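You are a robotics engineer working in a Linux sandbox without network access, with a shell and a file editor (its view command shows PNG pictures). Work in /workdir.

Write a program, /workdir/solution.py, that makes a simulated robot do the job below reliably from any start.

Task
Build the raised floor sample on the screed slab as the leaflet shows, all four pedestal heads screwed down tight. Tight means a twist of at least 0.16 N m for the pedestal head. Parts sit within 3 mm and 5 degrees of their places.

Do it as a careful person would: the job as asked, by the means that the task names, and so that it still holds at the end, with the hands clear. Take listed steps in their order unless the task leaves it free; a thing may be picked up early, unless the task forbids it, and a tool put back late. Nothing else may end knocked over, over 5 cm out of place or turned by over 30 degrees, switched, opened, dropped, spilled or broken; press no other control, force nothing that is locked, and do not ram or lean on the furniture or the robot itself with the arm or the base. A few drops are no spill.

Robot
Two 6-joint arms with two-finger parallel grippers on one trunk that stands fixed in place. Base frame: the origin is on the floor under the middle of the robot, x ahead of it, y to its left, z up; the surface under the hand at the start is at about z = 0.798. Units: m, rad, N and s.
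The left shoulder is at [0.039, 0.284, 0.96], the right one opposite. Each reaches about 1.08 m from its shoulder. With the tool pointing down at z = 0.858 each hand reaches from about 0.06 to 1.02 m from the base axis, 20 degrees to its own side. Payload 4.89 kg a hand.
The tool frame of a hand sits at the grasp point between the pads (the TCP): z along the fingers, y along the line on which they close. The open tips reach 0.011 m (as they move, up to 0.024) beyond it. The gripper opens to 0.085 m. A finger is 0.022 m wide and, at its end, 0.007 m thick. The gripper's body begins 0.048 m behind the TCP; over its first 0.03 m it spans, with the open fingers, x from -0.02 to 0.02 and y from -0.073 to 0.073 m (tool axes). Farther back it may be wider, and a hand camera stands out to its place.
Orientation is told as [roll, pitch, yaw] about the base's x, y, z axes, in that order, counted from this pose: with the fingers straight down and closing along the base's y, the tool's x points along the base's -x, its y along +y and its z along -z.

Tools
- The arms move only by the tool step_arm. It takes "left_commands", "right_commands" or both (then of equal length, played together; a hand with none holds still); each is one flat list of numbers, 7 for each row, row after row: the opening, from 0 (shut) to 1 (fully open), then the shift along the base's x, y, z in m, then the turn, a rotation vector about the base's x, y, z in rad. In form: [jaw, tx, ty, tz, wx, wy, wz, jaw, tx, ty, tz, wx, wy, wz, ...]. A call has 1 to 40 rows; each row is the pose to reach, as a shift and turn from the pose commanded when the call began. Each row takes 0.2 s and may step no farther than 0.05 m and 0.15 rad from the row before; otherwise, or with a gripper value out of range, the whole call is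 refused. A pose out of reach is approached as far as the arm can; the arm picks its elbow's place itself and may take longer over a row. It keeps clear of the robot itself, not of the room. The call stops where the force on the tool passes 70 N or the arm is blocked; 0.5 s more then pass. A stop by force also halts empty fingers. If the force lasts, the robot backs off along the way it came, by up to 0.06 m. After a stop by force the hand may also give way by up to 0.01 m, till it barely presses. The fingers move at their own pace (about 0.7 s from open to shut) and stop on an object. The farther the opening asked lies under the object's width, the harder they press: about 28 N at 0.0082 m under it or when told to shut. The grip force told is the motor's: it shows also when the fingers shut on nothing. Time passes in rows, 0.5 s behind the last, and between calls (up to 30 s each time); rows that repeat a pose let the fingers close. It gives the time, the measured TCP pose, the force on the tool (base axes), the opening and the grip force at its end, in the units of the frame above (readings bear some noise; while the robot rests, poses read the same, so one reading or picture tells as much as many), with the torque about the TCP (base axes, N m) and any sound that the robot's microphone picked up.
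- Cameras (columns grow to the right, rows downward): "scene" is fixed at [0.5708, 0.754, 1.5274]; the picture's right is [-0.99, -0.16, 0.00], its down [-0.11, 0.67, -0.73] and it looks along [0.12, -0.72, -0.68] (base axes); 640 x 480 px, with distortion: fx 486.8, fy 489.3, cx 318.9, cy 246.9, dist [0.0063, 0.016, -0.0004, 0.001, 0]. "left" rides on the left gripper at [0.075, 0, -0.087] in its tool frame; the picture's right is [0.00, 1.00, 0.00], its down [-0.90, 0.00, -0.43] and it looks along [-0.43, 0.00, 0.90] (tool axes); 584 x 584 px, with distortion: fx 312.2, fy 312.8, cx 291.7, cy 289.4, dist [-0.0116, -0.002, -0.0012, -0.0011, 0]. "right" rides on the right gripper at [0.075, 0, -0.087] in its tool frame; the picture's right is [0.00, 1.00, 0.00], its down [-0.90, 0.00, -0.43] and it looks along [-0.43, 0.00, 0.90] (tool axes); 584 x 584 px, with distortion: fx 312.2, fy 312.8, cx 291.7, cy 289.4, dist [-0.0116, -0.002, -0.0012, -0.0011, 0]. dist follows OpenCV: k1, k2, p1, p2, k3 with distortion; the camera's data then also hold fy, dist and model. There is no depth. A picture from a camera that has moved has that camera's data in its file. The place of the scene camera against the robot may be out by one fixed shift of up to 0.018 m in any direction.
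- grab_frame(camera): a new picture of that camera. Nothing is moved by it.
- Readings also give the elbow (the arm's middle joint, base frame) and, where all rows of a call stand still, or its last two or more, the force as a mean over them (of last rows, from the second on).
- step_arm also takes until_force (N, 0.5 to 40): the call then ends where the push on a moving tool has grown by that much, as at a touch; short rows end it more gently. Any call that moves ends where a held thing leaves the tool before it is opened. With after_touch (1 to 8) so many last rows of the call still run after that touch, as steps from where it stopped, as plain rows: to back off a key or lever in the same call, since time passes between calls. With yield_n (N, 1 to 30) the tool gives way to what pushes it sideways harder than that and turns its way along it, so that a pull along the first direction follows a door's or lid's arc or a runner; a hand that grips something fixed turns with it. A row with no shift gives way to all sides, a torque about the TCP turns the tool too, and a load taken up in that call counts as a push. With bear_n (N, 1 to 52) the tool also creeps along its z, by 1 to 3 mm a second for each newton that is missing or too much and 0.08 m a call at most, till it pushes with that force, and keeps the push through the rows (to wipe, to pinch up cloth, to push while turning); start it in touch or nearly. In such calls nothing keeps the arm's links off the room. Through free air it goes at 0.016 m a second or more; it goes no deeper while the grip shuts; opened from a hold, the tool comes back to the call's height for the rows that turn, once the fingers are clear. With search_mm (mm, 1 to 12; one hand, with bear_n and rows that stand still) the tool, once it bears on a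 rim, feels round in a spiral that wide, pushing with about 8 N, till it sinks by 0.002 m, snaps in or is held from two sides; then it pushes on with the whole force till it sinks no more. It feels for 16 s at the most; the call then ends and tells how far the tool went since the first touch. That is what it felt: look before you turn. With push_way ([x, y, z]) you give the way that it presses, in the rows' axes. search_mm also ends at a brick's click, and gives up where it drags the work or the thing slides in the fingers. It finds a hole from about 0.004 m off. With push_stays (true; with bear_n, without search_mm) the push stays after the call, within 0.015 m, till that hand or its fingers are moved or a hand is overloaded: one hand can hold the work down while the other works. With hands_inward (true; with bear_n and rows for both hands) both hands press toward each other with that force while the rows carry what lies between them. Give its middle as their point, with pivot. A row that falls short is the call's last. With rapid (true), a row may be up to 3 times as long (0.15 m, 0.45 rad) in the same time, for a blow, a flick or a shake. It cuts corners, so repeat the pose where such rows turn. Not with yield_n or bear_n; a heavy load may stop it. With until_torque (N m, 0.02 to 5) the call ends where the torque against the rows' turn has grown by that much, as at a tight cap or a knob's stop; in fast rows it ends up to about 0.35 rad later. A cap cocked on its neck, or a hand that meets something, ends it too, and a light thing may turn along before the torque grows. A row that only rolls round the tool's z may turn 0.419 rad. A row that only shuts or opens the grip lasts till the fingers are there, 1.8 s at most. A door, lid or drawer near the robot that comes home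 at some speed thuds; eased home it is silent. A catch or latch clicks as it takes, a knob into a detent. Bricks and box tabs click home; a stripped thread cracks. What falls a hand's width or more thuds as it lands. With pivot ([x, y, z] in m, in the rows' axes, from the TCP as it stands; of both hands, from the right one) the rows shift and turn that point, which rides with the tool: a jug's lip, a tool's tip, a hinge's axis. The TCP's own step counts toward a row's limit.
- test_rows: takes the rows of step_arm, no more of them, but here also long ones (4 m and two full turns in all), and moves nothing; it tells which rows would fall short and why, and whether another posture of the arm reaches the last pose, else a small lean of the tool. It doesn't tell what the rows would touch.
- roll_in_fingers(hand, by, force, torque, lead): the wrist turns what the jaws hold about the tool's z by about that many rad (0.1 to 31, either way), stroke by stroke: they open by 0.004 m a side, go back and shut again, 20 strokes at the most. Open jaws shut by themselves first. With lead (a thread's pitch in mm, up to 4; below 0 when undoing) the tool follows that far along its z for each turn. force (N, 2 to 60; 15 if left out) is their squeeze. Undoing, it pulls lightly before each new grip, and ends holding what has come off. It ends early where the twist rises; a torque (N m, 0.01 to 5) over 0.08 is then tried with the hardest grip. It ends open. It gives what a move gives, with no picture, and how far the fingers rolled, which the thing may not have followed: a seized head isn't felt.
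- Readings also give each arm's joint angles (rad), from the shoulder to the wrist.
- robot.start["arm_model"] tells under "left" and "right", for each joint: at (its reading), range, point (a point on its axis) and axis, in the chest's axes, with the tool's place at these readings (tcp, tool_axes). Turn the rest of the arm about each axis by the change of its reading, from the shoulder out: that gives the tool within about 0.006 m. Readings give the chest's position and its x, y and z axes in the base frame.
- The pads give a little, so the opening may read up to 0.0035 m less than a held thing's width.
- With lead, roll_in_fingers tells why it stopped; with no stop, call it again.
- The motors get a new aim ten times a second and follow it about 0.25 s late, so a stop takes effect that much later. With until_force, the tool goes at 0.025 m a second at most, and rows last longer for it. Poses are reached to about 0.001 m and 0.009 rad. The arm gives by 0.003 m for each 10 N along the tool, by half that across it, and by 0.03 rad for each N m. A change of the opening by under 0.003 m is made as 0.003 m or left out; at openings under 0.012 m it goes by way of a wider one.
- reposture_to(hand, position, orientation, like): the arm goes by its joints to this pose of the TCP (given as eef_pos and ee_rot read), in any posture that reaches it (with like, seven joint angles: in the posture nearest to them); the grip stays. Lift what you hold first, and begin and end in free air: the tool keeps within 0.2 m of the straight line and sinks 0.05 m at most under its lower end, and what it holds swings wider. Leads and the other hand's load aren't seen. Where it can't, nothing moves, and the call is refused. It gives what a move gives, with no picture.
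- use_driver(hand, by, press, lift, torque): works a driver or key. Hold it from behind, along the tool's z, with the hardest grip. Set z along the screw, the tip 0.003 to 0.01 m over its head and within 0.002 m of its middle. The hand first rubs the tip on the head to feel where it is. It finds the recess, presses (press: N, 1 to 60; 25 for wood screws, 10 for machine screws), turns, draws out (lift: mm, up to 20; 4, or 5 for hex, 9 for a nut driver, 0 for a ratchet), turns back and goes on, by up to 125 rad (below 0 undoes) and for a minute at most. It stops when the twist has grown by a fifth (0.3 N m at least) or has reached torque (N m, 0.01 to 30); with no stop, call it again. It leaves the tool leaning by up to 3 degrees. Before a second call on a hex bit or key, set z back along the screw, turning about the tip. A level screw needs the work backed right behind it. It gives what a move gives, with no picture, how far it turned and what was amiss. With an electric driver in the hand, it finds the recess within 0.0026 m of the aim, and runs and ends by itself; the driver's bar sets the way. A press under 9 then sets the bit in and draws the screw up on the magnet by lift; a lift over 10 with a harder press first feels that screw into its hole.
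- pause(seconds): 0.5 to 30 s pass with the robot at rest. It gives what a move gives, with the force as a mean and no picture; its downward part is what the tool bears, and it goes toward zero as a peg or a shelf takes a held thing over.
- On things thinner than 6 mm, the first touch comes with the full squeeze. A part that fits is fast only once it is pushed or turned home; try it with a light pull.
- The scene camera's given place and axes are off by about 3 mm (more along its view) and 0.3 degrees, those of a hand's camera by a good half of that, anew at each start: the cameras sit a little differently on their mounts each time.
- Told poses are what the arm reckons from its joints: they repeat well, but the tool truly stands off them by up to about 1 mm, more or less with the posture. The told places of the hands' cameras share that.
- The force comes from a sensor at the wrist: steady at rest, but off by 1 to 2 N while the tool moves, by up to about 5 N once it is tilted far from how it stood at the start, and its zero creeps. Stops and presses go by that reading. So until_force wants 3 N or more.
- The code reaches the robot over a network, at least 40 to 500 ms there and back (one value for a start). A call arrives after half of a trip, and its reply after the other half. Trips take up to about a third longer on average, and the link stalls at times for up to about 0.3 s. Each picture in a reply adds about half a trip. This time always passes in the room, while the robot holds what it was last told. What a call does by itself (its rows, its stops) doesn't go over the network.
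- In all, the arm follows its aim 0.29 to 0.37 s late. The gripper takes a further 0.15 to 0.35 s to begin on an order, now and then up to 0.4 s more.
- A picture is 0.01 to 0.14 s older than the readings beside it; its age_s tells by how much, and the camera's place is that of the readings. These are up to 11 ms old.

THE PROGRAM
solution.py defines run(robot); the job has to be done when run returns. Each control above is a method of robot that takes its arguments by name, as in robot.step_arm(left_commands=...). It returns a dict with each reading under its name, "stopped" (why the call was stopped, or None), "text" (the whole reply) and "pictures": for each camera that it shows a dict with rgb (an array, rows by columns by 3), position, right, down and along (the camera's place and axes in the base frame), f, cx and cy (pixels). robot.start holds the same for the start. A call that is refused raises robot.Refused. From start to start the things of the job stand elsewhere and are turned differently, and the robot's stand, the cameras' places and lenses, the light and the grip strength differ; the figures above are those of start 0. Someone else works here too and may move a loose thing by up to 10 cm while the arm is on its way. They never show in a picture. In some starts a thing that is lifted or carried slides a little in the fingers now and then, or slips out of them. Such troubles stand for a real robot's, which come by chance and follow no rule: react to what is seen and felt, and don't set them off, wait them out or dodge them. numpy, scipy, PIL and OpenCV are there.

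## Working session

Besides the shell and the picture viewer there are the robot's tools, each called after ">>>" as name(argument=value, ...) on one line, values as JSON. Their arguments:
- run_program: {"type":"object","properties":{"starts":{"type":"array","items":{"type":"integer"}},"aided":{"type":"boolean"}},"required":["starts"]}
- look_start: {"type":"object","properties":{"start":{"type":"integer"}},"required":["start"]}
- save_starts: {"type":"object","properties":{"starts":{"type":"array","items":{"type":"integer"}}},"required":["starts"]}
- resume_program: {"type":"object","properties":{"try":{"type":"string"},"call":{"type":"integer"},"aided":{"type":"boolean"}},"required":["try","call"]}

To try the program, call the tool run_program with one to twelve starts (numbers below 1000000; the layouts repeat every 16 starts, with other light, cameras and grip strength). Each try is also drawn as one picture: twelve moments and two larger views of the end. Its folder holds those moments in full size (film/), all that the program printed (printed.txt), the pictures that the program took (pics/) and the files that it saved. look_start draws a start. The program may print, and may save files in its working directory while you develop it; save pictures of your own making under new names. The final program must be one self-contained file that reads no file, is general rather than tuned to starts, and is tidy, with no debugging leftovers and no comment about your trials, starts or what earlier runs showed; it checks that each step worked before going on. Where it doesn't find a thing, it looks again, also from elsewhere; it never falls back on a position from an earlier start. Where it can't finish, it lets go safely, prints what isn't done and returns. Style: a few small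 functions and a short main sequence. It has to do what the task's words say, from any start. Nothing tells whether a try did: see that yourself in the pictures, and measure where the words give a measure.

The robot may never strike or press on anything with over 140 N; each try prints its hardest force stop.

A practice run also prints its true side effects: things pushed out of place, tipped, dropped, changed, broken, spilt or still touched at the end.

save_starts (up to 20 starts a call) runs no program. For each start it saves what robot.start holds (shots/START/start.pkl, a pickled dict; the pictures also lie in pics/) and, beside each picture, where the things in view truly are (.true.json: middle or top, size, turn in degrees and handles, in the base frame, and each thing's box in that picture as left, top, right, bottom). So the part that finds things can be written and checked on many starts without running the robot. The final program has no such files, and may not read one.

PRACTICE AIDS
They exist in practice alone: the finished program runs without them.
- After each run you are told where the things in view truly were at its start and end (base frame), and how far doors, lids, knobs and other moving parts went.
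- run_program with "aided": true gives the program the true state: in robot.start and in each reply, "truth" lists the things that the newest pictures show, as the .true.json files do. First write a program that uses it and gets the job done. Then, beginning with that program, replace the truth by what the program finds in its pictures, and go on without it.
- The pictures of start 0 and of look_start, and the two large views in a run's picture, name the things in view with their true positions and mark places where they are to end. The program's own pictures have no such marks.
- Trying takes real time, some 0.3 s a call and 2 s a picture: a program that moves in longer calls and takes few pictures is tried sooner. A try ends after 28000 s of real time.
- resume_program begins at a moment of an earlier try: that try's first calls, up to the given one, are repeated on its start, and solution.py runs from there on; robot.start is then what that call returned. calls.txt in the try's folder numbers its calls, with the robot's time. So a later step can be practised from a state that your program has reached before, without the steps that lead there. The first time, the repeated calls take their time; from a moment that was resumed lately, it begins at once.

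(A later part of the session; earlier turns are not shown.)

```bash
cd /workdir; ls; wc -l src/*.py; cat dev/build.sh; cat src/00_head.py src/10_geometry.py src/15_shapes.py
```

```text
__pycache__
dev
my
pics
runs
shots
solution.py
src
start0
   43 src/00_head.py
   50 src/10_geometry.py
  218 src/15_shapes.py
  230 src/20_vision.py
  209 src/25_find.py
  157 src/30_arm.py
  181 src/35_plan.py
  388 src/40_site.py
 1476 total
cd /workdir; cat src/*.py > solution.py; if [ "$1" != final ]; then cat dev/trace.py >> solution.py; fi; python -m py_compile solution.py && wc -l solution.py; python -m pyflakes solution.py 2>/dev/null
true
"""Builds the raised floor sample: heads, pads, battens, then floorboards.

Every part is known by its shape. The hand cameras find the parts and measure them by fitting
those shapes to the edges in their pictures, also while a part is held. A part that can't go
to its place as it lies is first put down again on free table, in a better pose.
"""
from collections import Counter, namedtuple
from contextlib import contextmanager
from functools import cached_property, lru_cache
from itertools import combinations, product

import cv2
import numpy as np
from scipy.spatial.transform import Rotation

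TABLE_Z = 0.798
MAT_THICKNESS = 0.009
SLAB_THICKNESS = 0.0205
OPEN, EMPTY = 0.085, 0.003                  # the widest opening; under the other, nothing is held
CAMERA = np.array([0.075, 0.0, -0.087])     # in the tool frame
CLOSE = 0.25                                # how near the camera must be to measure a part well
TIGHT = 0.25                                # N m, with a margin over the 0.16 asked for
THREAD_PITCH = 3.0                          # mm
THREAD_LENGTH = 0.009
DETOUR = 4.0                                # the cost of putting a part down on the way


class Snag(Exception):
    """A step didn't go as planned."""


class Stuck(Exception):
    """The job can't be finished."""


@contextmanager
def tolerating_snags():
    try:
        yield
    except Snag as snag:
        print("Snag:", snag)


# ---------------------------------------------------------------- geometry

X, Y, Z = np.eye(3)
DOWN = np.diag([-1.0, 1.0, -1.0, 1.0])      # the tool with its fingers straight down
inv, norm = np.linalg.inv, np.linalg.norm


def both(*values):
    return sorted({sign * v for v in values for sign in (1, -1)})


def shift(*v):
    T = np.eye(4)
    T[:3, 3] = np.ravel(v)
    return T


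def turn(vector):
    T = np.eye(4)
    T[:3, :3] = cv2.Rodrigues(np.asarray(vector, float))[0]
    return T


def place(T, points):
    return np.asarray(points) @ T[:3, :3].T + T[:3, 3]


def rotvec(T):
    return Rotation.from_matrix(T[:3, :3]).as_rotvec()


def swing(a, b):
    """The least turn that takes the unit vector a to b."""
    axis = np.cross(a, b)
    return turn(axis / max(norm(axis), 1e-12) * np.arctan2(norm(axis), a @ b))


def heading(v):
    return np.arctan2(v[1], v[0])


def angle(a, b):
    return np.arccos(np.clip(a @ b, -1, 1))


def apart(A, B):
    """How far two poses differ; a turn counts as the way of a point 0.1 m off its axis."""
    return norm(A[:3, 3] - B[:3, 3]) + 0.1 * norm(rotvec(A @ inv(B)))


# ---------------------------------------------------------------- shapes

def box(x, y, z):
    """A block between these limits (mm); a single number stands for minus to plus."""
    lo, hi = np.array([(-v, v) if np.isscalar(v) else sorted(v) for v in (x, y, z)]).T / 1000
    return "box", (lo + hi) / 2, (hi - lo) / 2


def rod(radius, z0, z1, x=0, y=0, form="rod"):
    """An upright cylinder (mm)."""
    return form, np.array([x, y, (z0 + z1) / 2]) / 1000, np.array([radius, radius, (z1 - z0) / 2]) / 1000


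def hole(radius, z0, z1, x=0):
    return rod(radius, z0, z1, x, form="hole")


def edges(solid, spacing):
    """Points along the edges of a block or cylinder, and the edges' directions."""
    form, centre, half = solid
    if form == "box":
        for axis, a, b in product(range(3), (-1, 1), (-1, 1)):
            n = int(2 * half[axis] / spacing) + 1
            corner = np.c_[(np.arange(n) + 0.5) / n * 2 - 1, np.full(n, a), np.full(n, b)]
            yield centre + np.roll(corner, axis, 1) * half, np.tile(np.eye(3)[axis], (n, 1))
    else:
        a = np.linspace(0, 2 * np.pi, int(10 + 6 * half[0] / spacing), endpoint=False)
        for end in (-1, 1):
            yield centre + np.c_[np.cos(a), np.sin(a), 0 * a + end] * half, np.c_[-np.sin(a), np.cos(a), 0 * a]


def surface(solid, spacing):
    """Points all over a block or cylinder."""
    form, centre, half = solid
    grid = np.stack(np.meshgrid(*(np.linspace(-1, 1, int(2 * h / spacing) + 2) for h in half)), -1).reshape(-1, 3)
    grid = grid[np.abs(grid).max(1) == 1]
    if form == "rod":
        grid[:, :2] *= (np.abs(grid[:, :2]).max(1) / (norm(grid[:, :2], axis=1) + 1e-9))[:, None]
    return centre + grid * half


class Shape:
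    """A body of blocks and cylinders."""

    def __init__(self, solids, spacing):
        self.solids, self.spacing = solids, spacing
        full = [s for s in solids if s[0] != "hole"]
        self.round = np.array([s[0] == "rod" for s in full])
        self.centres, self.halves = (np.array([s[k] for s in full]) for k in (1, 2))
        lo, hi = (self.centres - self.halves).min(0), (self.centres + self.halves).max(0)
        self.middle, self.radius, self.height = (lo + hi) / 2, norm(hi - lo) / 2, hi[2]
        self.points, self.tangents = (np.vstack(v) for v in zip(*(e for s in solids for e in edges(s, spacing))))
        self.core = self.middle + (self.points - self.middle) * 0.6
        self.patches = [surface(s, spacing) for s in full]
        self.skin = np.vstack(self.patches)
        for _, centre, half in (s for s in solids if s[0] == "hole"):
            self.skin = self.skin[norm((self.skin - centre)[:, :2], axis=1) > half[0] + 0.002]

    def joined(self, other, T):
        """This shape with another one set square on it."""
        added = [(form, place(T, centre), np.abs(T[:3, :3]) @ half) for form, centre, half in other.solids]
        return Shape(self.solids + added, self.spacing)

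    def outline(self, eye):
        """Points and directions of the edges that show from there."""
        points, tangents = [self.points], [self.tangents]
        for centre, half in zip(self.centres[self.round], self.halves[self.round]):
            sight = eye - centre
            n = int(half[2] / 0.0015) + 1
            along = ((np.arange(n) + 0.5) / n * 2 - 1)[:, None] * Z
            for side in (-1, 1):
                a = heading(sight) + side * np.arccos(min(1, half[0] / (norm(sight[:2]) + 1e-9)))
                points.append(centre + (along + [np.cos(a), np.sin(a), 0]) * half)
                tangents.append(np.tile(Z, (n, 1)))
        points, tangents = np.vstack(points), np.vstack(tangents)
        shows = ~self.hides(points, eye, -0.0001)
        return points[shows], tangents[shows]

    def hides(self, points, eye, margin):
        """Which points lie behind the body, grown by a margin."""
        start, half = points[:, None] - self.centres, self.halves + margin
        way = (eye - points)[:, None] + 1e-9
        a, b = (-half - start) / way, (half - start) / way
        enter, leave = np.minimum(a, b).max(2), np.maximum(a, b).min(2)
        s, w = start[..., :2], way[..., :2]
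        ww, sw = (w * w).sum(2), (s * w).sum(2)
        root = np.sqrt(np.maximum(sw * sw - ww * ((s * s).sum(2) - half[:, 0] ** 2), 0))
        enter = np.where(self.round, np.maximum(enter, (-sw - root) / ww), enter)
        leave = np.where(self.round, np.minimum(leave, (-sw + root) / ww), leave)
        return (np.minimum(leave, 1) > np.maximum(enter, 0)).any(1)

    def distance(self, points):
        d = np.abs(points[:, None] - self.centres)
        d[:, self.round, 0], d[:, self.round, 1] = norm(d[:, self.round, :2], axis=2), 0
        d -= self.halves
        return (norm(np.maximum(d, 0), axis=2) + np.minimum(d.max(2), 0)).min(1)


STUDS = [(x, y) for x in (63, -63) for y in (75, -75)]      # mm from the slab's middle
PEGS = [84, 42, 0, -42, -84]                                # mm along a batten
SHAPES = {
    "slab": Shape([box(106, 112, (0, 20.5))]
                  + [rod(r, z0, z1, x, y) for x, y in STUDS
                     for r, z0, z1 in ((30, 20.5, 25), (15, 25, 37.5), (8.8, 37.5, 49.5))], 0.006),
    "head": Shape([rod(15.3, 0, 13), rod(21.4, 13, 25.7), rod(3.9, 25.7, 53), hole(10, 0, 13)], 0.003),
    "pad": Shape([rod(19, 0, 12), hole(4.6, 0, 12)], 0.003),
    "batten": Shape([box(103, 13, (0, 24))] + [rod(3.9, 24, 38, x) for x in PEGS]
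                    + [hole(4.6, 0, 24, x) for x in (-63, 63)], 0.005),
    "board": Shape([box(105, 19.5, (0, 15))] + [hole(4.6, 0, 15, x) for x in (-75, 75)], 0.005),
    "mat": Shape([box(190, 380, (-1000 * MAT_THICKNESS, 0))], 0.02),
    "ground": Shape([box(190, 380, (-100, 0)), box(900, 900, (-100, -1000 * MAT_THICKNESS))], 0.3),
    # what the hands keep off, from the mat's middle: the leaflet's easel, the tools and the table's ends
    "surrounds": Shape([box((220 + 20 * k, 700), 290, (-9, 25 + 40 * k)) for k in range(7)]
                       + [box((340, 700), 900, (-9, 100)), box((-700, -410), 900, (-9, 20)),
                          box(700, (-540, -900), (-9, 65)), box(700, (620, 900), (-9, 20))], 0.1),
}
UNSEEN = ("ground", "surrounds")                            # shapes that stand for no edges in pictures

Spec = namedtuple("Spec", [
    "width",        # across the fingers
    "hub",          # the height at which it is held
    "bite",         # how far the finger tips pass the hub
    "pin",          # how far it slides on
    "slack",        # how far over its seat it may be let go
    "holes",        # their places along its x axis
    "least",        # the support in pictures that shows it is there
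    "fair",         # the support that shows how it lies
])
PARTS = {
    "batten": Spec(0.026, 0.016, 0.012, 0.016, 0.008, (-0.063, 0.063), 0.35, 0.5),
    "board": Spec(0.039, 0.012, 0.0105, 0.015, 0.012, (-0.075, 0.075), 0.42, 0.6),
    "pad": Spec(0.038, 0.006, 0.0045, 0.028, 0.015, (0,), 0.38, 0.5),
    "head": Spec(0.044, 0.0195, 0.010, 0.003, 0.002, (0,), 0.32, 0.35),
}
CLEAR = 1.7                                 # so many times the least support leaves no doubt
ROUND = ("head", "pad")

# thin places to hold by: for a head in a tight spot, and for a batten that lies on its side
HEAD_PIN = PARTS["head"]._replace(width=0.008, hub=0.042, bite=0.007)
BATTEN_PEG = PARTS["batten"]._replace(width=0.008, hub=0.038, bite=0.005)

# the range of red over blue, and the least brightness
TINTS = {"head": (0, 1.4, 0.33), "pad": (1.9, np.inf, 0)}

# the leaflet: each part and its seat on the slab, in order
STEPS = ([("head", shift(x / 1000, y / 1000, 0.038)) for x, y in STUDS]
         + [("pad", shift(x / 1000, y / 1000, 0.064)) for x, y in STUDS]
         + [("batten", shift(0, y, 0.076)) for y in (0.075, -0.075)]
         + [("board", shift(x / 1000, 0, 0.1) @ turn(np.pi / 2 * Z)) for x in PEGS])


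def tip_reach(opening):
    """How far the finger tips stand beyond the TCP."""
    return np.sqrt(0.0575 ** 2 - (opening / 2 - 0.0055) ** 2) - 0.033


@lru_cache(None)
def gripper(opening_mm):
    """The gripper in its tool frame."""
    y, tip = opening_mm / 2, 1000 * tip_reach(opening_mm / 1000)
    finger = [(11, (y, y + 7.5), (tip - 14, tip)),
              (11, (y, y + 14), (tip - 38, tip - 14)),
              (14, (y + 2, y + 22), (tip - 50, tip - 32)),
              (20, (y - 3, y + 31), (tip - 62, tip - 44)),
              (20, (min(y - 3, 14), max(y + 31, 68)), (-105, tip - 62))]
    return Shape([box(x, (s * y0, s * y1), z) for x, (y0, y1), z in finger for s in (-1, 1)]
                 + [box(20, 30, (-105, -48)), rod(42, -190, -72)], 0.007)


# the camera on its strut and the block across from it, with some room to spare
FITTINGS = Shape([box((35, 103), 20, (-128, -76)), box((-63, -35), 22, (-124, -70))], 0.007)


class Thing:
    """A shape at a pose in the base frame."""

    def __init__(self, kind, pose, shape=None):
        self.kind, self.pose, self.shape = kind, pose, shape or SHAPES[kind]
        self.merit = 0.0        # how well the pictures bore it out
        self.sharp = None       # the arm that has just measured it from close by

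    @property
    def middle(self):
        return place(self.pose, self.shape.middle)

    @property
    def axis(self):
        return self.pose[:3, 2]

    @property
    def skin(self):
        return place(self.pose, self.shape.skin)

    def moved(self, T):
        return Thing(self.kind, T @ self.pose, self.shape)

    def distance(self, points):
        return self.shape.distance(place(inv(self.pose), np.atleast_2d(points)))

    def hides(self, points, eye, margin=0.0015):
        T = inv(self.pose)
        return self.shape.hides(place(T, points), place(T, eye), margin)

    def nears(self, other):
        return other is not self and other.distance(self.middle)[0] < self.shape.radius + 0.005

    def overlaps(self, other):
        return self.nears(other) and (other.distance(place(self.pose, self.shape.core)) < -0.002).mean() > 0.08

    def lies_on(self, other):
        return other is not self and other.hides(self.skin, self.middle - 10 * Z, -0.003).any()


def gap(points, things):
    """How near these points come to any of the things."""
    return min((thing.distance(points).min() for thing in things), default=np.inf)
```

```bash
cd /workdir; cat src/20_vision.py src/25_find.py
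```

```text
# ---------------------------------------------------------------- measuring in pictures

def sample(image, uv):
    uv = np.asarray(uv, np.float32)
    flat = uv.reshape(-1, uv.shape[-2], 2)
    out = cv2.remap(image, flat, None, cv2.INTER_LINEAR, borderMode=cv2.BORDER_REPLICATE)
    return out.reshape(uv.shape[:-1] + image.shape[2:])


def blur(image, sigma):
    return cv2.GaussianBlur(image, (0, 0), sigma)


def camera_pose(picture):
    T = shift(picture["position"])
    T[:3, :3] = Rotation.from_matrix(np.column_stack([picture[k] for k in ("right", "down", "along")])).as_matrix()
    return T


class View:
    """A picture of a hand camera, freed of its distortion."""

    def __init__(self, picture, arm):
        self.arm, self.told = arm, camera_pose(picture)
        self.hand = Thing("hand", self.told @ inv(arm.lens), gripper(round(1000 * arm.width)))
        K = np.array([[picture["f"], 0, picture["cx"]], [0, picture["fy"], picture["cy"]], [0, 0, 1]])
        self.focal, self.centre = np.diag(K)[:2], K[:2, 2]
        self.size = np.array(picture["rgb"].shape[1::-1])
        grid = cv2.initUndistortRectifyMap(K, np.array(picture["dist"], float), None, K,
                                           tuple(map(int, self.size)), cv2.CV_32FC1)
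        self.image = blur(cv2.remap(picture["rgb"].astype(np.float32), *grid, cv2.INTER_CUBIC,
                                    borderMode=cv2.BORDER_REPLICATE), 0.8)
        gx, gy = (cv2.Sobel(self.image, -1, *d, scale=1 / 8) for d in ((1, 0), (0, 1)))
        xx, yy, xy = ((a * b).sum(2) for a, b in ((gx, gx), (gy, gy), (gx, gy)))
        floor = max(3.0, 2.2 * np.sqrt(np.median(xx + yy)))
        # the direction of the edge at each pixel, as the doubled angle, with a strength up to 1
        self.grain = np.dstack([xx - yy, 2 * xy]) / (xx + yy + floor ** 2)[..., None]
        self.soft_grain, self.floor = blur(self.grain, 1.2), floor

    @property
    def pose(self):
        return self.told @ self.arm.mount

    @cached_property
    def plan(self):
        return Plan(self)

    @cached_property
    def lines(self):
        """The two ends of each long, straight edge, as points on their lines of sight."""
        detector, image = cv2.createLineSegmentDetector(), self.image.clip(0, 255).astype(np.uint8)
        found = [detector.detect(image[..., channel].copy())[0] for channel in range(3)]
        ends = np.array([line for lines in found if lines is not None for line in lines]).reshape(-1, 2, 2)
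        return [self.sight(pair) for pair in ends if norm(pair[0] - pair[1]) > 100]

    @property
    def eye(self):
        return self.pose[:3, 3]

    def project(self, points):
        c = place(inv(self.pose), points)
        return c[..., :2] / np.maximum(c[..., 2:], 1e-3) * self.focal + self.centre

    def sight(self, uv):
        """Points on the lines of sight through these pixels."""
        return place(self.pose, np.insert((uv - self.centre) / self.focal, 2, 1, axis=-1))

    def inside(self, uv):
        return ((uv > 4) & (uv < self.size - 5)).all(-1)

    def sees(self, points, others=()):
        shows = self.inside(self.project(points))
        for thing in (self.hand, *others):
            if shows.any():
                shows[shows] = ~thing.hides(points[shows], self.eye)
        return shows

    def at_height(self, point, z):
        """Where the line of sight through a point meets a level."""
        return self.eye + (point - self.eye) * (z - self.eye[2]) / (point[2] - self.eye[2])

    def trace(self, points, tangents):
        """The pixels of edge points, and the edges' normals in the picture."""
        uv = self.project(points)
        t = self.project(points + 1e-4 * tangents) - uv
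        return uv, t[..., ::-1] * [-1, 1] / (norm(t, axis=-1, keepdims=True) + 1e-12)

    def outline(self, thing, others=()):
        """The edges of a thing that show here, in the thing's own frame."""
        if not self.inside(self.project(place(thing.pose, thing.shape.points[::5]))).any():
            return np.zeros((0, 3)), np.zeros((0, 3))
        points, tangents = thing.shape.outline(place(inv(thing.pose), self.eye))
        sight = (self.eye - thing.middle) / norm(self.eye - thing.middle)
        near = [o for o in others if o is not thing and o.kind not in UNSEEN
                and norm(np.cross(o.middle - thing.middle, sight)) < o.shape.radius + thing.shape.radius]
        shows = self.sees(place(thing.pose, points), near)
        return points[shows], tangents[shows]

    def shows(self, thing, others, share=0.55):
        """Whether enough of a thing would show here, and not too far aside."""
        whole = len(thing.shape.outline(place(inv(thing.pose), self.eye))[0])
        return (norm(self.eye - thing.middle) < max(1.7 * (self.eye - thing.middle)[2], CLOSE)
                and len(self.outline(thing, others)[0]) > share * whole)

    def tinted(self, thing, others):
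        """Whether the picture has a part's colour where the part would show."""
        low, high, least = TINTS.get(thing.kind, (0, np.inf, 0))
        points = thing.middle + 0.85 * (thing.skin - thing.middle)
        points = points[self.sees(points, others)]
        if not len(points):
            return False
        colour = sample(self.image, self.project(points))
        red, _, blue = colour.T + 10
        bright = colour.mean(1) >= least * np.percentile(self.image[::8, ::8].mean(2), 80)
        return (bright & (red > low * blue) & (red < high * blue)).mean() > 0.7

    def unexplained(self, things):
        """The picture's edges, without those of these things."""
        known = np.zeros(self.size[::-1], np.uint8)
        for thing in (t for t in things if t.kind not in UNSEEN):
            u, v = self.project(place(thing.pose, self.outline(thing, things)[0])).round().astype(int).T
            known[v, u] = 1
        return self.soft_grain * (cv2.dilate(known, np.ones((7, 7))) == 0)[..., None]

    def match(self, pose, outline, reach):
        """For each edge point: its place, its pull on the picture, and the way to the edge seen."""
        points = place(pose, outline[0])
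        uv, normal = self.trace(points, outline[1] @ pose[:3, :3].T)
        steps = np.arange(-reach - 1, reach + 1.1, 0.5)
        line, side = uv[:, None] + steps[:, None] * normal[:, None], normal[:, None, ::-1] * [-1, 1]
        colour = sum(sample(self.image, line + k * side) for k in (-1, 0, 1)) / 3
        slope = norm(colour[:, 2:] - colour[:, :-2], axis=2)
        before, here, after = slope[:, :-2], slope[:, 1:-1], slope[:, 2:]
        steps = steps[2:-2]
        merit = np.sqrt(here) * (here >= before) * (here >= after) * np.exp(-(steps / reach) ** 2)
        i, k = np.arange(len(uv)), merit.argmax(1)
        before, here, after = before[i, k], here[i, k], after[i, k]
        miss = steps[k] + 0.25 * (before - after) / np.minimum(before - 2 * here + after, -1e-6)
        weight = (merit[i, k] > 0) * here ** 2 / (here ** 2 + 4 * self.floor ** 2)
        pull = np.column_stack([((self.project(points + 1e-4 * e) - uv) * normal).sum(1) for e in (X, Y, Z)]) / 1e-4
        miss = np.clip(miss, -reach, reach)
        return points, pull, miss, weight / (1 + (miss / (0.2 * reach + 0.15)) ** 2)

    def marks(self, poses, outline, grain):
        """How well the picture's grain runs with each edge point (up to 1), and the edges' normals."""
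        R = np.swapaxes(poses[..., :3, :3], -1, -2)
        uv, normal = self.trace(outline[0] @ R + poses[..., None, :3, 3], outline[1] @ R)
        return (sample(grain, uv) * doubled(normal)).sum(-1) * self.inside(uv), normal

    def agreement(self, pose, outline, grain):
        """How well the picture shows these edges, in the direction where it does so least."""
        marks, normal = self.marks(pose, outline, grain)
        ways = np.arange(6) * np.pi / 6
        share = (normal @ [np.cos(ways), np.sin(ways)]) ** 4 + 0.03
        return (marks @ share / share.sum(0)).min()


def doubled(normal):
    x, y = normal[..., 0], normal[..., 1]
    return np.stack([x * x - y * y, 2 * x * y], -1)


def support(thing, views, others=()):
    """How well the pictures bear a thing out, up to 1."""
    marks = [(v.agreement(thing.pose, o, v.grain), len(o[0]))
             for v in views for o in [v.outline(thing, others)] if len(o[0])]
    return sum(mark * count for mark, count in marks) / (sum(count for _, count in marks) + 1)


def contacts(thing, others):
    """Like View.match, for the points where a thing should touch what it lies on."""
    near = [o for o in others if o.kind != "surrounds" and thing.nears(o)]

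    def gaps_at(points):
        return np.min([o.distance(points) for o in near] + [np.ones(len(points))], axis=0)

    gaps = gaps_at(thing.skin)
    touch = gaps < max(gaps.min(), 0) + 0.0007
    points, gaps = thing.skin[touch], gaps[touch]
    pull = np.column_stack([gaps_at(points + 1e-4 * e) - gaps for e in (X, Y, Z)]) / 1e-4
    return points, pull, -gaps, (gaps < 0.012) / 0.0001 ** 2 / len(gaps)


FREE = (0.01, 0.01, 0.01, 0.3, 0.3, 0.3)
NEARBY = (0.005, 0.005, 0.005, 0.1, 0.1, 0.1)
LEVEL = (0.01, 0.01, 0.0005, 1e-5, 1e-5, 0.02)
IN_FINGERS = (0.01, 0.001, 0.01, 0.03, 0.3, 0.02)


def fit(thing, views, others=(), reaches=(6, 4, 3, 2, 2), trust=FREE, axes=np.eye(3), lying=False):
    """Moves a thing till its edges lie on those in the pictures, and gives its support.

    trust says how far it may be off, in shifts along and turns about the axes."""
    frame = np.kron(np.eye(2), axes)
    stiffness, moved = frame @ np.diag(np.array(trust, float) ** -2) @ frame.T, np.zeros(6)
    for round_, reach in enumerate(reaches):
        if round_ % 3 == 0:
            outlines = [(v, o) for v in views for o in [v.outline(thing, others)] if len(o[0])]
        if not outlines:
            return 0.0
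        terms = [v.match(thing.pose, o, reach) for v, o in outlines] + ([contacts(thing, others)] if lying else [])
        points, pull, miss, weight = (np.concatenate(c) for c in zip(*terms))
        J = np.c_[pull, np.cross(points - thing.middle, pull)]
        step = np.linalg.solve(J.T * weight @ J + stiffness, J.T * weight @ miss - stiffness @ moved)
        moved += step
        thing.pose = shift(thing.middle + step[:3]) @ turn(step[3:]) @ shift(-thing.middle) @ thing.pose
    return support(thing, views, others)


def calibrate(slab, views, arms):
    """Finds how the cameras truly sit on the hands, from many views of the slab."""
    stiffness = np.diag(np.array([1, 1, 1e-6, 1e-6, 1e-6, 1] + ([0.0004] * 3 + [0.0008] * 3) * len(arms)) ** -2)
    moved = np.zeros(len(stiffness))
    for reach in (8, 6, 5, 4, 3, 3, 2, 2, 2):
        H, g = stiffness.copy(), -stiffness @ moved
        for view in views:
            outline = view.outline(slab)
            if len(outline[0]):
                points, pull, miss, weight = view.match(slab.pose, outline, reach)
                J, k, R = np.zeros((len(miss), len(moved))), 6 + 6 * arms.index(view.arm), view.pose[:3, :3]
                J[:, :6] = np.c_[pull, np.cross(points - slab.middle, pull)]
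                J[:, k:k + 6] = -np.c_[pull @ R, np.cross(points - view.eye, pull) @ R]
                H, g = H + J.T * weight @ J, g + J.T * weight @ miss
        step = np.linalg.solve(H, g)
        moved += step
        slab.pose = shift(slab.middle + step[:3]) @ turn(step[3:6]) @ shift(-slab.middle) @ slab.pose
        for arm, s in zip(arms, step[6:].reshape(-1, 6)):
            arm.mount = arm.mount @ shift(s[:3]) @ turn(s[3:])


# ---------------------------------------------------------------- finding things

class Plan:
    """A picture redrawn as a map of the table, with the spots that hint at parts."""

    CELL, HEIGHT = 0.0015, TABLE_Z + 0.025

    def __init__(self, view):
        centre = view.at_height(place(view.pose, [0, -0.2, 1]), self.HEIGHT)
        steps = np.arange(-0.36, 0.36, self.CELL)
        self.points = np.float32(centre + steps[:, None, None] * X + steps[:, None] * Y)
        coarse = self.points[2::4, 2::4]
        clear = view.sees(coarse.reshape(-1, 3)).reshape(coarse.shape[:2])
        clear &= norm(coarse - view.eye, axis=2) < 1.7 * (view.eye[2] - self.HEIGHT)
        self.clear = cv2.resize(cv2.erode(clear.astype(np.uint8), np.ones((3, 3))), (len(steps),) * 2,
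                                interpolation=cv2.INTER_NEAREST) > 0
        self.colour = np.log(np.maximum(sample(view.image, view.project(self.points)), 0) + 10)
        self.light = self.colour.mean(2)

    def smooth(self, image, sigma):
        return blur(image, sigma / self.CELL)

    def peaks(self, merit, least, apart, most):
        size = int(apart / self.CELL) * 2 + 1
        merit = (merit * self.clear).astype(np.float32)
        top = (merit >= cv2.dilate(merit, np.ones((size, size)))) & (merit > least)
        return self.points[top][np.argsort(-merit[top])[:most]].astype(float)

    def dark_spots(self, sigma, least, most):
        image = self.smooth(self.light, sigma)
        xx, yy, xy = (cv2.Sobel(image, -1, *d, scale=0.25) for d in ((2, 0), (0, 2), (1, 1)))
        return self.peaks(lesser_root(xx, yy, xy) * (sigma / self.CELL) ** 2, least, 2 * sigma, most)

    def red_spots(self):
        r, g, b = self.colour.transpose(2, 0, 1)
        return self.peaks(self.smooth(r - 2 * g + b, 0.008), 0.35, 0.02, 10)

    def grey_spots(self):
        """Grey places with edges in all directions."""
        r, g, b = self.colour.transpose(2, 0, 1)
        grey = np.exp(-(np.maximum(r - b - np.percentile((r - b)[self.clear], 2), 0) / 0.3) ** 2).astype(np.float32)
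        gx, gy = (cv2.Sobel(self.light, -1, *d, scale=1 / 8) for d in ((1, 0), (0, 1)))
        weight = self.clear / (gx * gx + gy * gy + 0.03 ** 2)
        corner = lesser_root(*(self.smooth(m * weight, 0.012) for m in (gx * gx, gy * gy, gx * gy)))
        return self.peaks(np.sqrt(np.maximum(corner, 0)) * self.smooth(grey, 0.007), 0.08, 0.015, 20)


def lesser_root(xx, yy, xy):
    return (xx + yy) / 2 - np.hypot((xx - yy) / 2, xy)


def rails(view, pairs, apart, anywhere):
    """Poses whose x axis runs through a pair of spots if they lie that far apart: level and low ones, or any."""
    slopes, top = (both(0, 0.12, 0.25, 0.45, 0.7), 0.17) if anywhere else ([0], 0.065)
    for (a, b), slope in product(np.reshape(list(pairs), (-1, 2, 3)) - view.eye, slopes):
        a, b = a / -a[2], b / -b[2]
        rise = -b * apart * np.sin(slope)
        p, q = np.array([(b - a) @ rise, rise @ rise - apart ** 2]) / ((b - a) @ (b - a))
        scale = np.sqrt(p * p - min(q, 0)) - p
        middle = view.eye + (scale * (a + b) + rise) / 2
        if q < 0 and abs(rise[2]) / 2 - 0.015 < middle[2] - TABLE_Z < top:
            yield shift(middle) @ turn(heading(scale * (b - a) + rise) * Z) @ turn(-slope * Y)


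def slab_guesses(view):
    for T in rails(view, combinations(view.plan.dark_spots(0.02, 0.12, 8), 2), 0.15, False):
        foot = T[:3, 3] - 0.028 * Z
        T = shift(view.at_height(foot, TABLE_Z + MAT_THICKNESS) - T[:3, 3]) @ T
        for side in (-1, 1):
            pose = T @ shift(0, side * 0.063, 0) @ turn(np.pi / 2 * Z)
            yield pose if pose[0, 0] > 0 else pose @ turn(np.pi * Z)


def bar_guesses(kind, view, grain, others, anywhere):
    """The likeliest poses of a board or batten with two holes or pegs on dark spots, or an edge on a line."""
    shape, (x, y, z) = SHAPES[kind], SHAPES[kind].halves[0]
    anchors = [2 * z * Z] + [(peg, 0, 0.033) for peg in both(0.021) if kind == "batten"]
    signs = [(combinations(view.plan.dark_spots(0.003, 0.05, 50), 2), np.ptp(PARTS[kind].holes), anchors)]
    if anywhere:
        signs.append((view.lines, 2 * x, list(product([0], both(y), (0, 2 * z)))))
    rolls, guesses = np.arange(-9, 10) * np.pi / 16 if anywhere else [0], []
    for pairs, apart, anchors in signs:
        settings = np.array([turn(roll * X) @ inv(shift(anchor)) for roll, anchor in product(rolls, anchors)])
        for rail in rails(view, pairs, apart, anywhere):
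            if 0 < gap(rail[:3, 3], others) < 0.08:
                marks = view.marks(rail @ settings, (shape.points[::5], shape.tangents[::5]), grain)[0].mean(1)
                guesses += [(marks[k], rail @ settings[k]) for k in np.argsort(marks)[-6:]]
    return [pose for _, pose in sorted(guesses, key=lambda guess: -guess[0])[:400]]


def round_guess(view, kind, spot, slope):
    """The pose of a round part near a spot, at this slope, that best matches the edges in a picture."""
    shape, best = SHAPES[kind], (-1, None)
    pixel = norm(spot - view.eye) / view.focal[0]
    slide = np.array(list(product(np.arange(-0.014, 0.0141, 0.002) / pixel, repeat=2)))
    for way in np.linspace(0, 2 * np.pi, 24 if slope else 1, endpoint=False):
        T = shift(spot) @ turn(way * Z) @ turn(slope * Y) @ shift(0, 0, -PARTS[kind].hub)
        points, tangents = shape.outline(place(inv(T), view.eye))
        uv, normal = view.trace(place(T, points[::2]), tangents[::2] @ T[:3, :3].T)
        marks = (sample(view.soft_grain, uv + slide[:, None]) * doubled(normal)).sum(2).mean(1)
        if marks.max() > best[0]:
            seen = view.sight(view.project(spot) + slide[marks.argmax()])
            best = marks.max(), shift(view.at_height(seen, spot[2]) - spot) @ T
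    return best[1]


def round_guesses(kind, view, others, anywhere):
    """Poses of a pad or head at each spot of its colour, at the levels where something would bear it."""
    spots, slopes, height = ((view.plan.red_spots(), (0, 0.4, np.pi / 2), 0.013) if kind == "pad"
                             else (view.plan.grey_spots(), (0, 1.1, np.pi / 2, 2.15), 0.029))
    for spot, level in product(spots, (0.02, 0.04, 0.065) if anywhere else (0, SLAB_THICKNESS)):
        spot = view.at_height(spot, TABLE_Z + height + level)
        if gap(spot, others) > 0.002 and gap(spot, bearers(others, anywhere)) < height + 0.008:
            yield from (round_guess(view, kind, spot, slope) for slope in slopes)


def bearers(things, anywhere):
    return [t for t in things if t.kind in ("ground", "slab") or anywhere and t.kind in PARTS]


def laid(thing, view, under):
    """A thing slid along the line of sight till it lies on what is under it, or on the table beside that."""
    def sunk(thing, depth):
        return thing.moved(shift(view.at_height(thing.middle, thing.middle[2] - depth) - thing.middle))

    low = sunk(thing, thing.skin[:, 2].min() - TABLE_Z)
    for _ in range(3):
        depth = gap(thing.skin, under)
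        thing = sunk(thing, depth if abs(depth) < 0.025 else 0)
    beside = under and 0.003 < apart(low.pose, thing.pose) < 0.025 and gap(low.skin, under) > -0.003
    return [thing, low] if beside else [thing]


def shortlist(kind, view, others, anywhere):
    """The guesses that best match the edges which the others don't account for, a few for each place."""
    grain, best = view.unexplained(others), []
    poses = (slab_guesses(view) if kind == "slab" else
             round_guesses(kind, view, others, anywhere) if kind in ROUND else
             bar_guesses(kind, view, grain, others, anywhere))
    guesses = [t for t in (Thing(kind, pose) for pose in poses) if view.shows(t, [], 0.4)]
    for thing in guesses:
        thing.merit = view.agreement(thing.pose, view.outline(thing), grain)
    for thing in sorted(guesses, key=lambda t: -t.merit):
        if len(best) < 16 and thing.merit > 0.05 and sum(norm(t.middle - thing.middle) < 0.03 for t in best) < 5:
            best.append(thing)
    return best


def find(kind, views, others, seeds=(), wanted=0):
    """The things of a kind that the pictures show besides the others, the clearest first.

    If fewer than wanted lie about in the usual ways, they are also sought tilted and on top of things."""
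    found, least = [], PARTS[kind].least if kind in PARTS else 0.35

    def weigh(pose, view, lying):
        thing = Thing(kind, pose)
        thing.merit = fit(thing, views, others, lying=lying)
        borne = lying and (not others or gap(thing.skin, others) < 0.006)
        rivals = [t for t in found if thing.overlaps(t) or norm(thing.middle - t.middle) < 0.02]
        bars = [least if borne else CLEAR * least] + [t.merit + 0.1 * (not lying) for t in rivals]
        edge_on = kind == "board" and abs(thing.axis @ (view.eye - thing.middle)) < 0.04
        if thing.merit > max(bars) and view.tinted(thing, others) and not edge_on:
            found[:] = [t for t in found if t not in rivals] + [thing]

    for seed, lying in product(seeds, (True, False)):
        weigh(seed.pose, views[0], lying)
    for anywhere, view in product((False, True), views):
        if anywhere and (not wanted or sum(t.merit > PARTS[kind].fair for t in found) >= wanted):
            break
        known = others + [t for t in found if t.merit > CLEAR * least]
        for guess in shortlist(kind, view, known, anywhere):
            for thing in laid(guess, view, bearers(known, anywhere)) + [guess] * anywhere:
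                if (not any(map(thing.overlaps, known))
                        and fit(thing, [view], others, (5, 3, 2), NEARBY, lying=thing is not guess) > least - 0.1):
                    weigh(thing.pose, view, thing is not guess)
    return sorted(found, key=lambda t: -t.merit)


def find_held(part, view, others):
    """Measures a part in the fingers, where it may have slid or turned; gives its support."""
    tool, least = view.hand.pose[:3, :3], PARTS[part.kind].least
    squash = np.diag([1, min((view.arm.width + 0.001) / PARTS["pad"].width, 1) if part.kind == "pad" else 1, 1, 1])

    def measure(slide, reaches):
        thing = Thing(part.kind, slide @ part.pose @ squash)
        return fit(thing, [view], others, reaches, IN_FINGERS, tool), thing.pose @ inv(squash)

    steady = measure(np.eye(4), (3, 2, 2, 2))
    trials = [(steady[0] + 0.06, steady[1]), measure(np.eye(4), (8, 6, 4, 3, 2, 2))]
    if max(merit for merit, _ in trials) < least + 0.25:
        grip = place(view.hand.pose, 0.015 * Z)
        for x, z, a in product((0, -0.008, 0.008), (0, 0.006, 0.012), (0, -0.15, 0.15, -0.35, 0.35)):
            slide = shift(grip + x * tool[:, 0] - z * Z) @ turn(a * tool[:, 1]) @ shift(-grip)
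            merit, pose = measure(slide, (14, 10, 8, 6, 4, 3, 2))
            trials.append((merit - 0.03, pose))
    merit, pose = max(trials, key=lambda t: t[0])
    if merit > least - 0.1:
        part.pose = pose
    return merit


def find_seated(kind, pose, views, others):
    """The part that the pictures show on the pins at this pose, or higher up on them, if there is one."""
    trust = (0.0002, 0.0002, 0.005, 0.0003, 0.0003 if kind in ROUND else 0.03, 0.002)
    trials = [Thing(kind, shift(height * Z) @ pose) for height in (0, 0.005, 0.01)]
    for thing in trials:
        thing.merit = fit(thing, views, others, trust=trust, axes=pose[:3, :3])
    best = max(trials, key=lambda t: t.merit + 0.04 * (t is trials[0]))
    return best if best.merit > PARTS[kind].least and views[-1].tinted(best, []) else None
```

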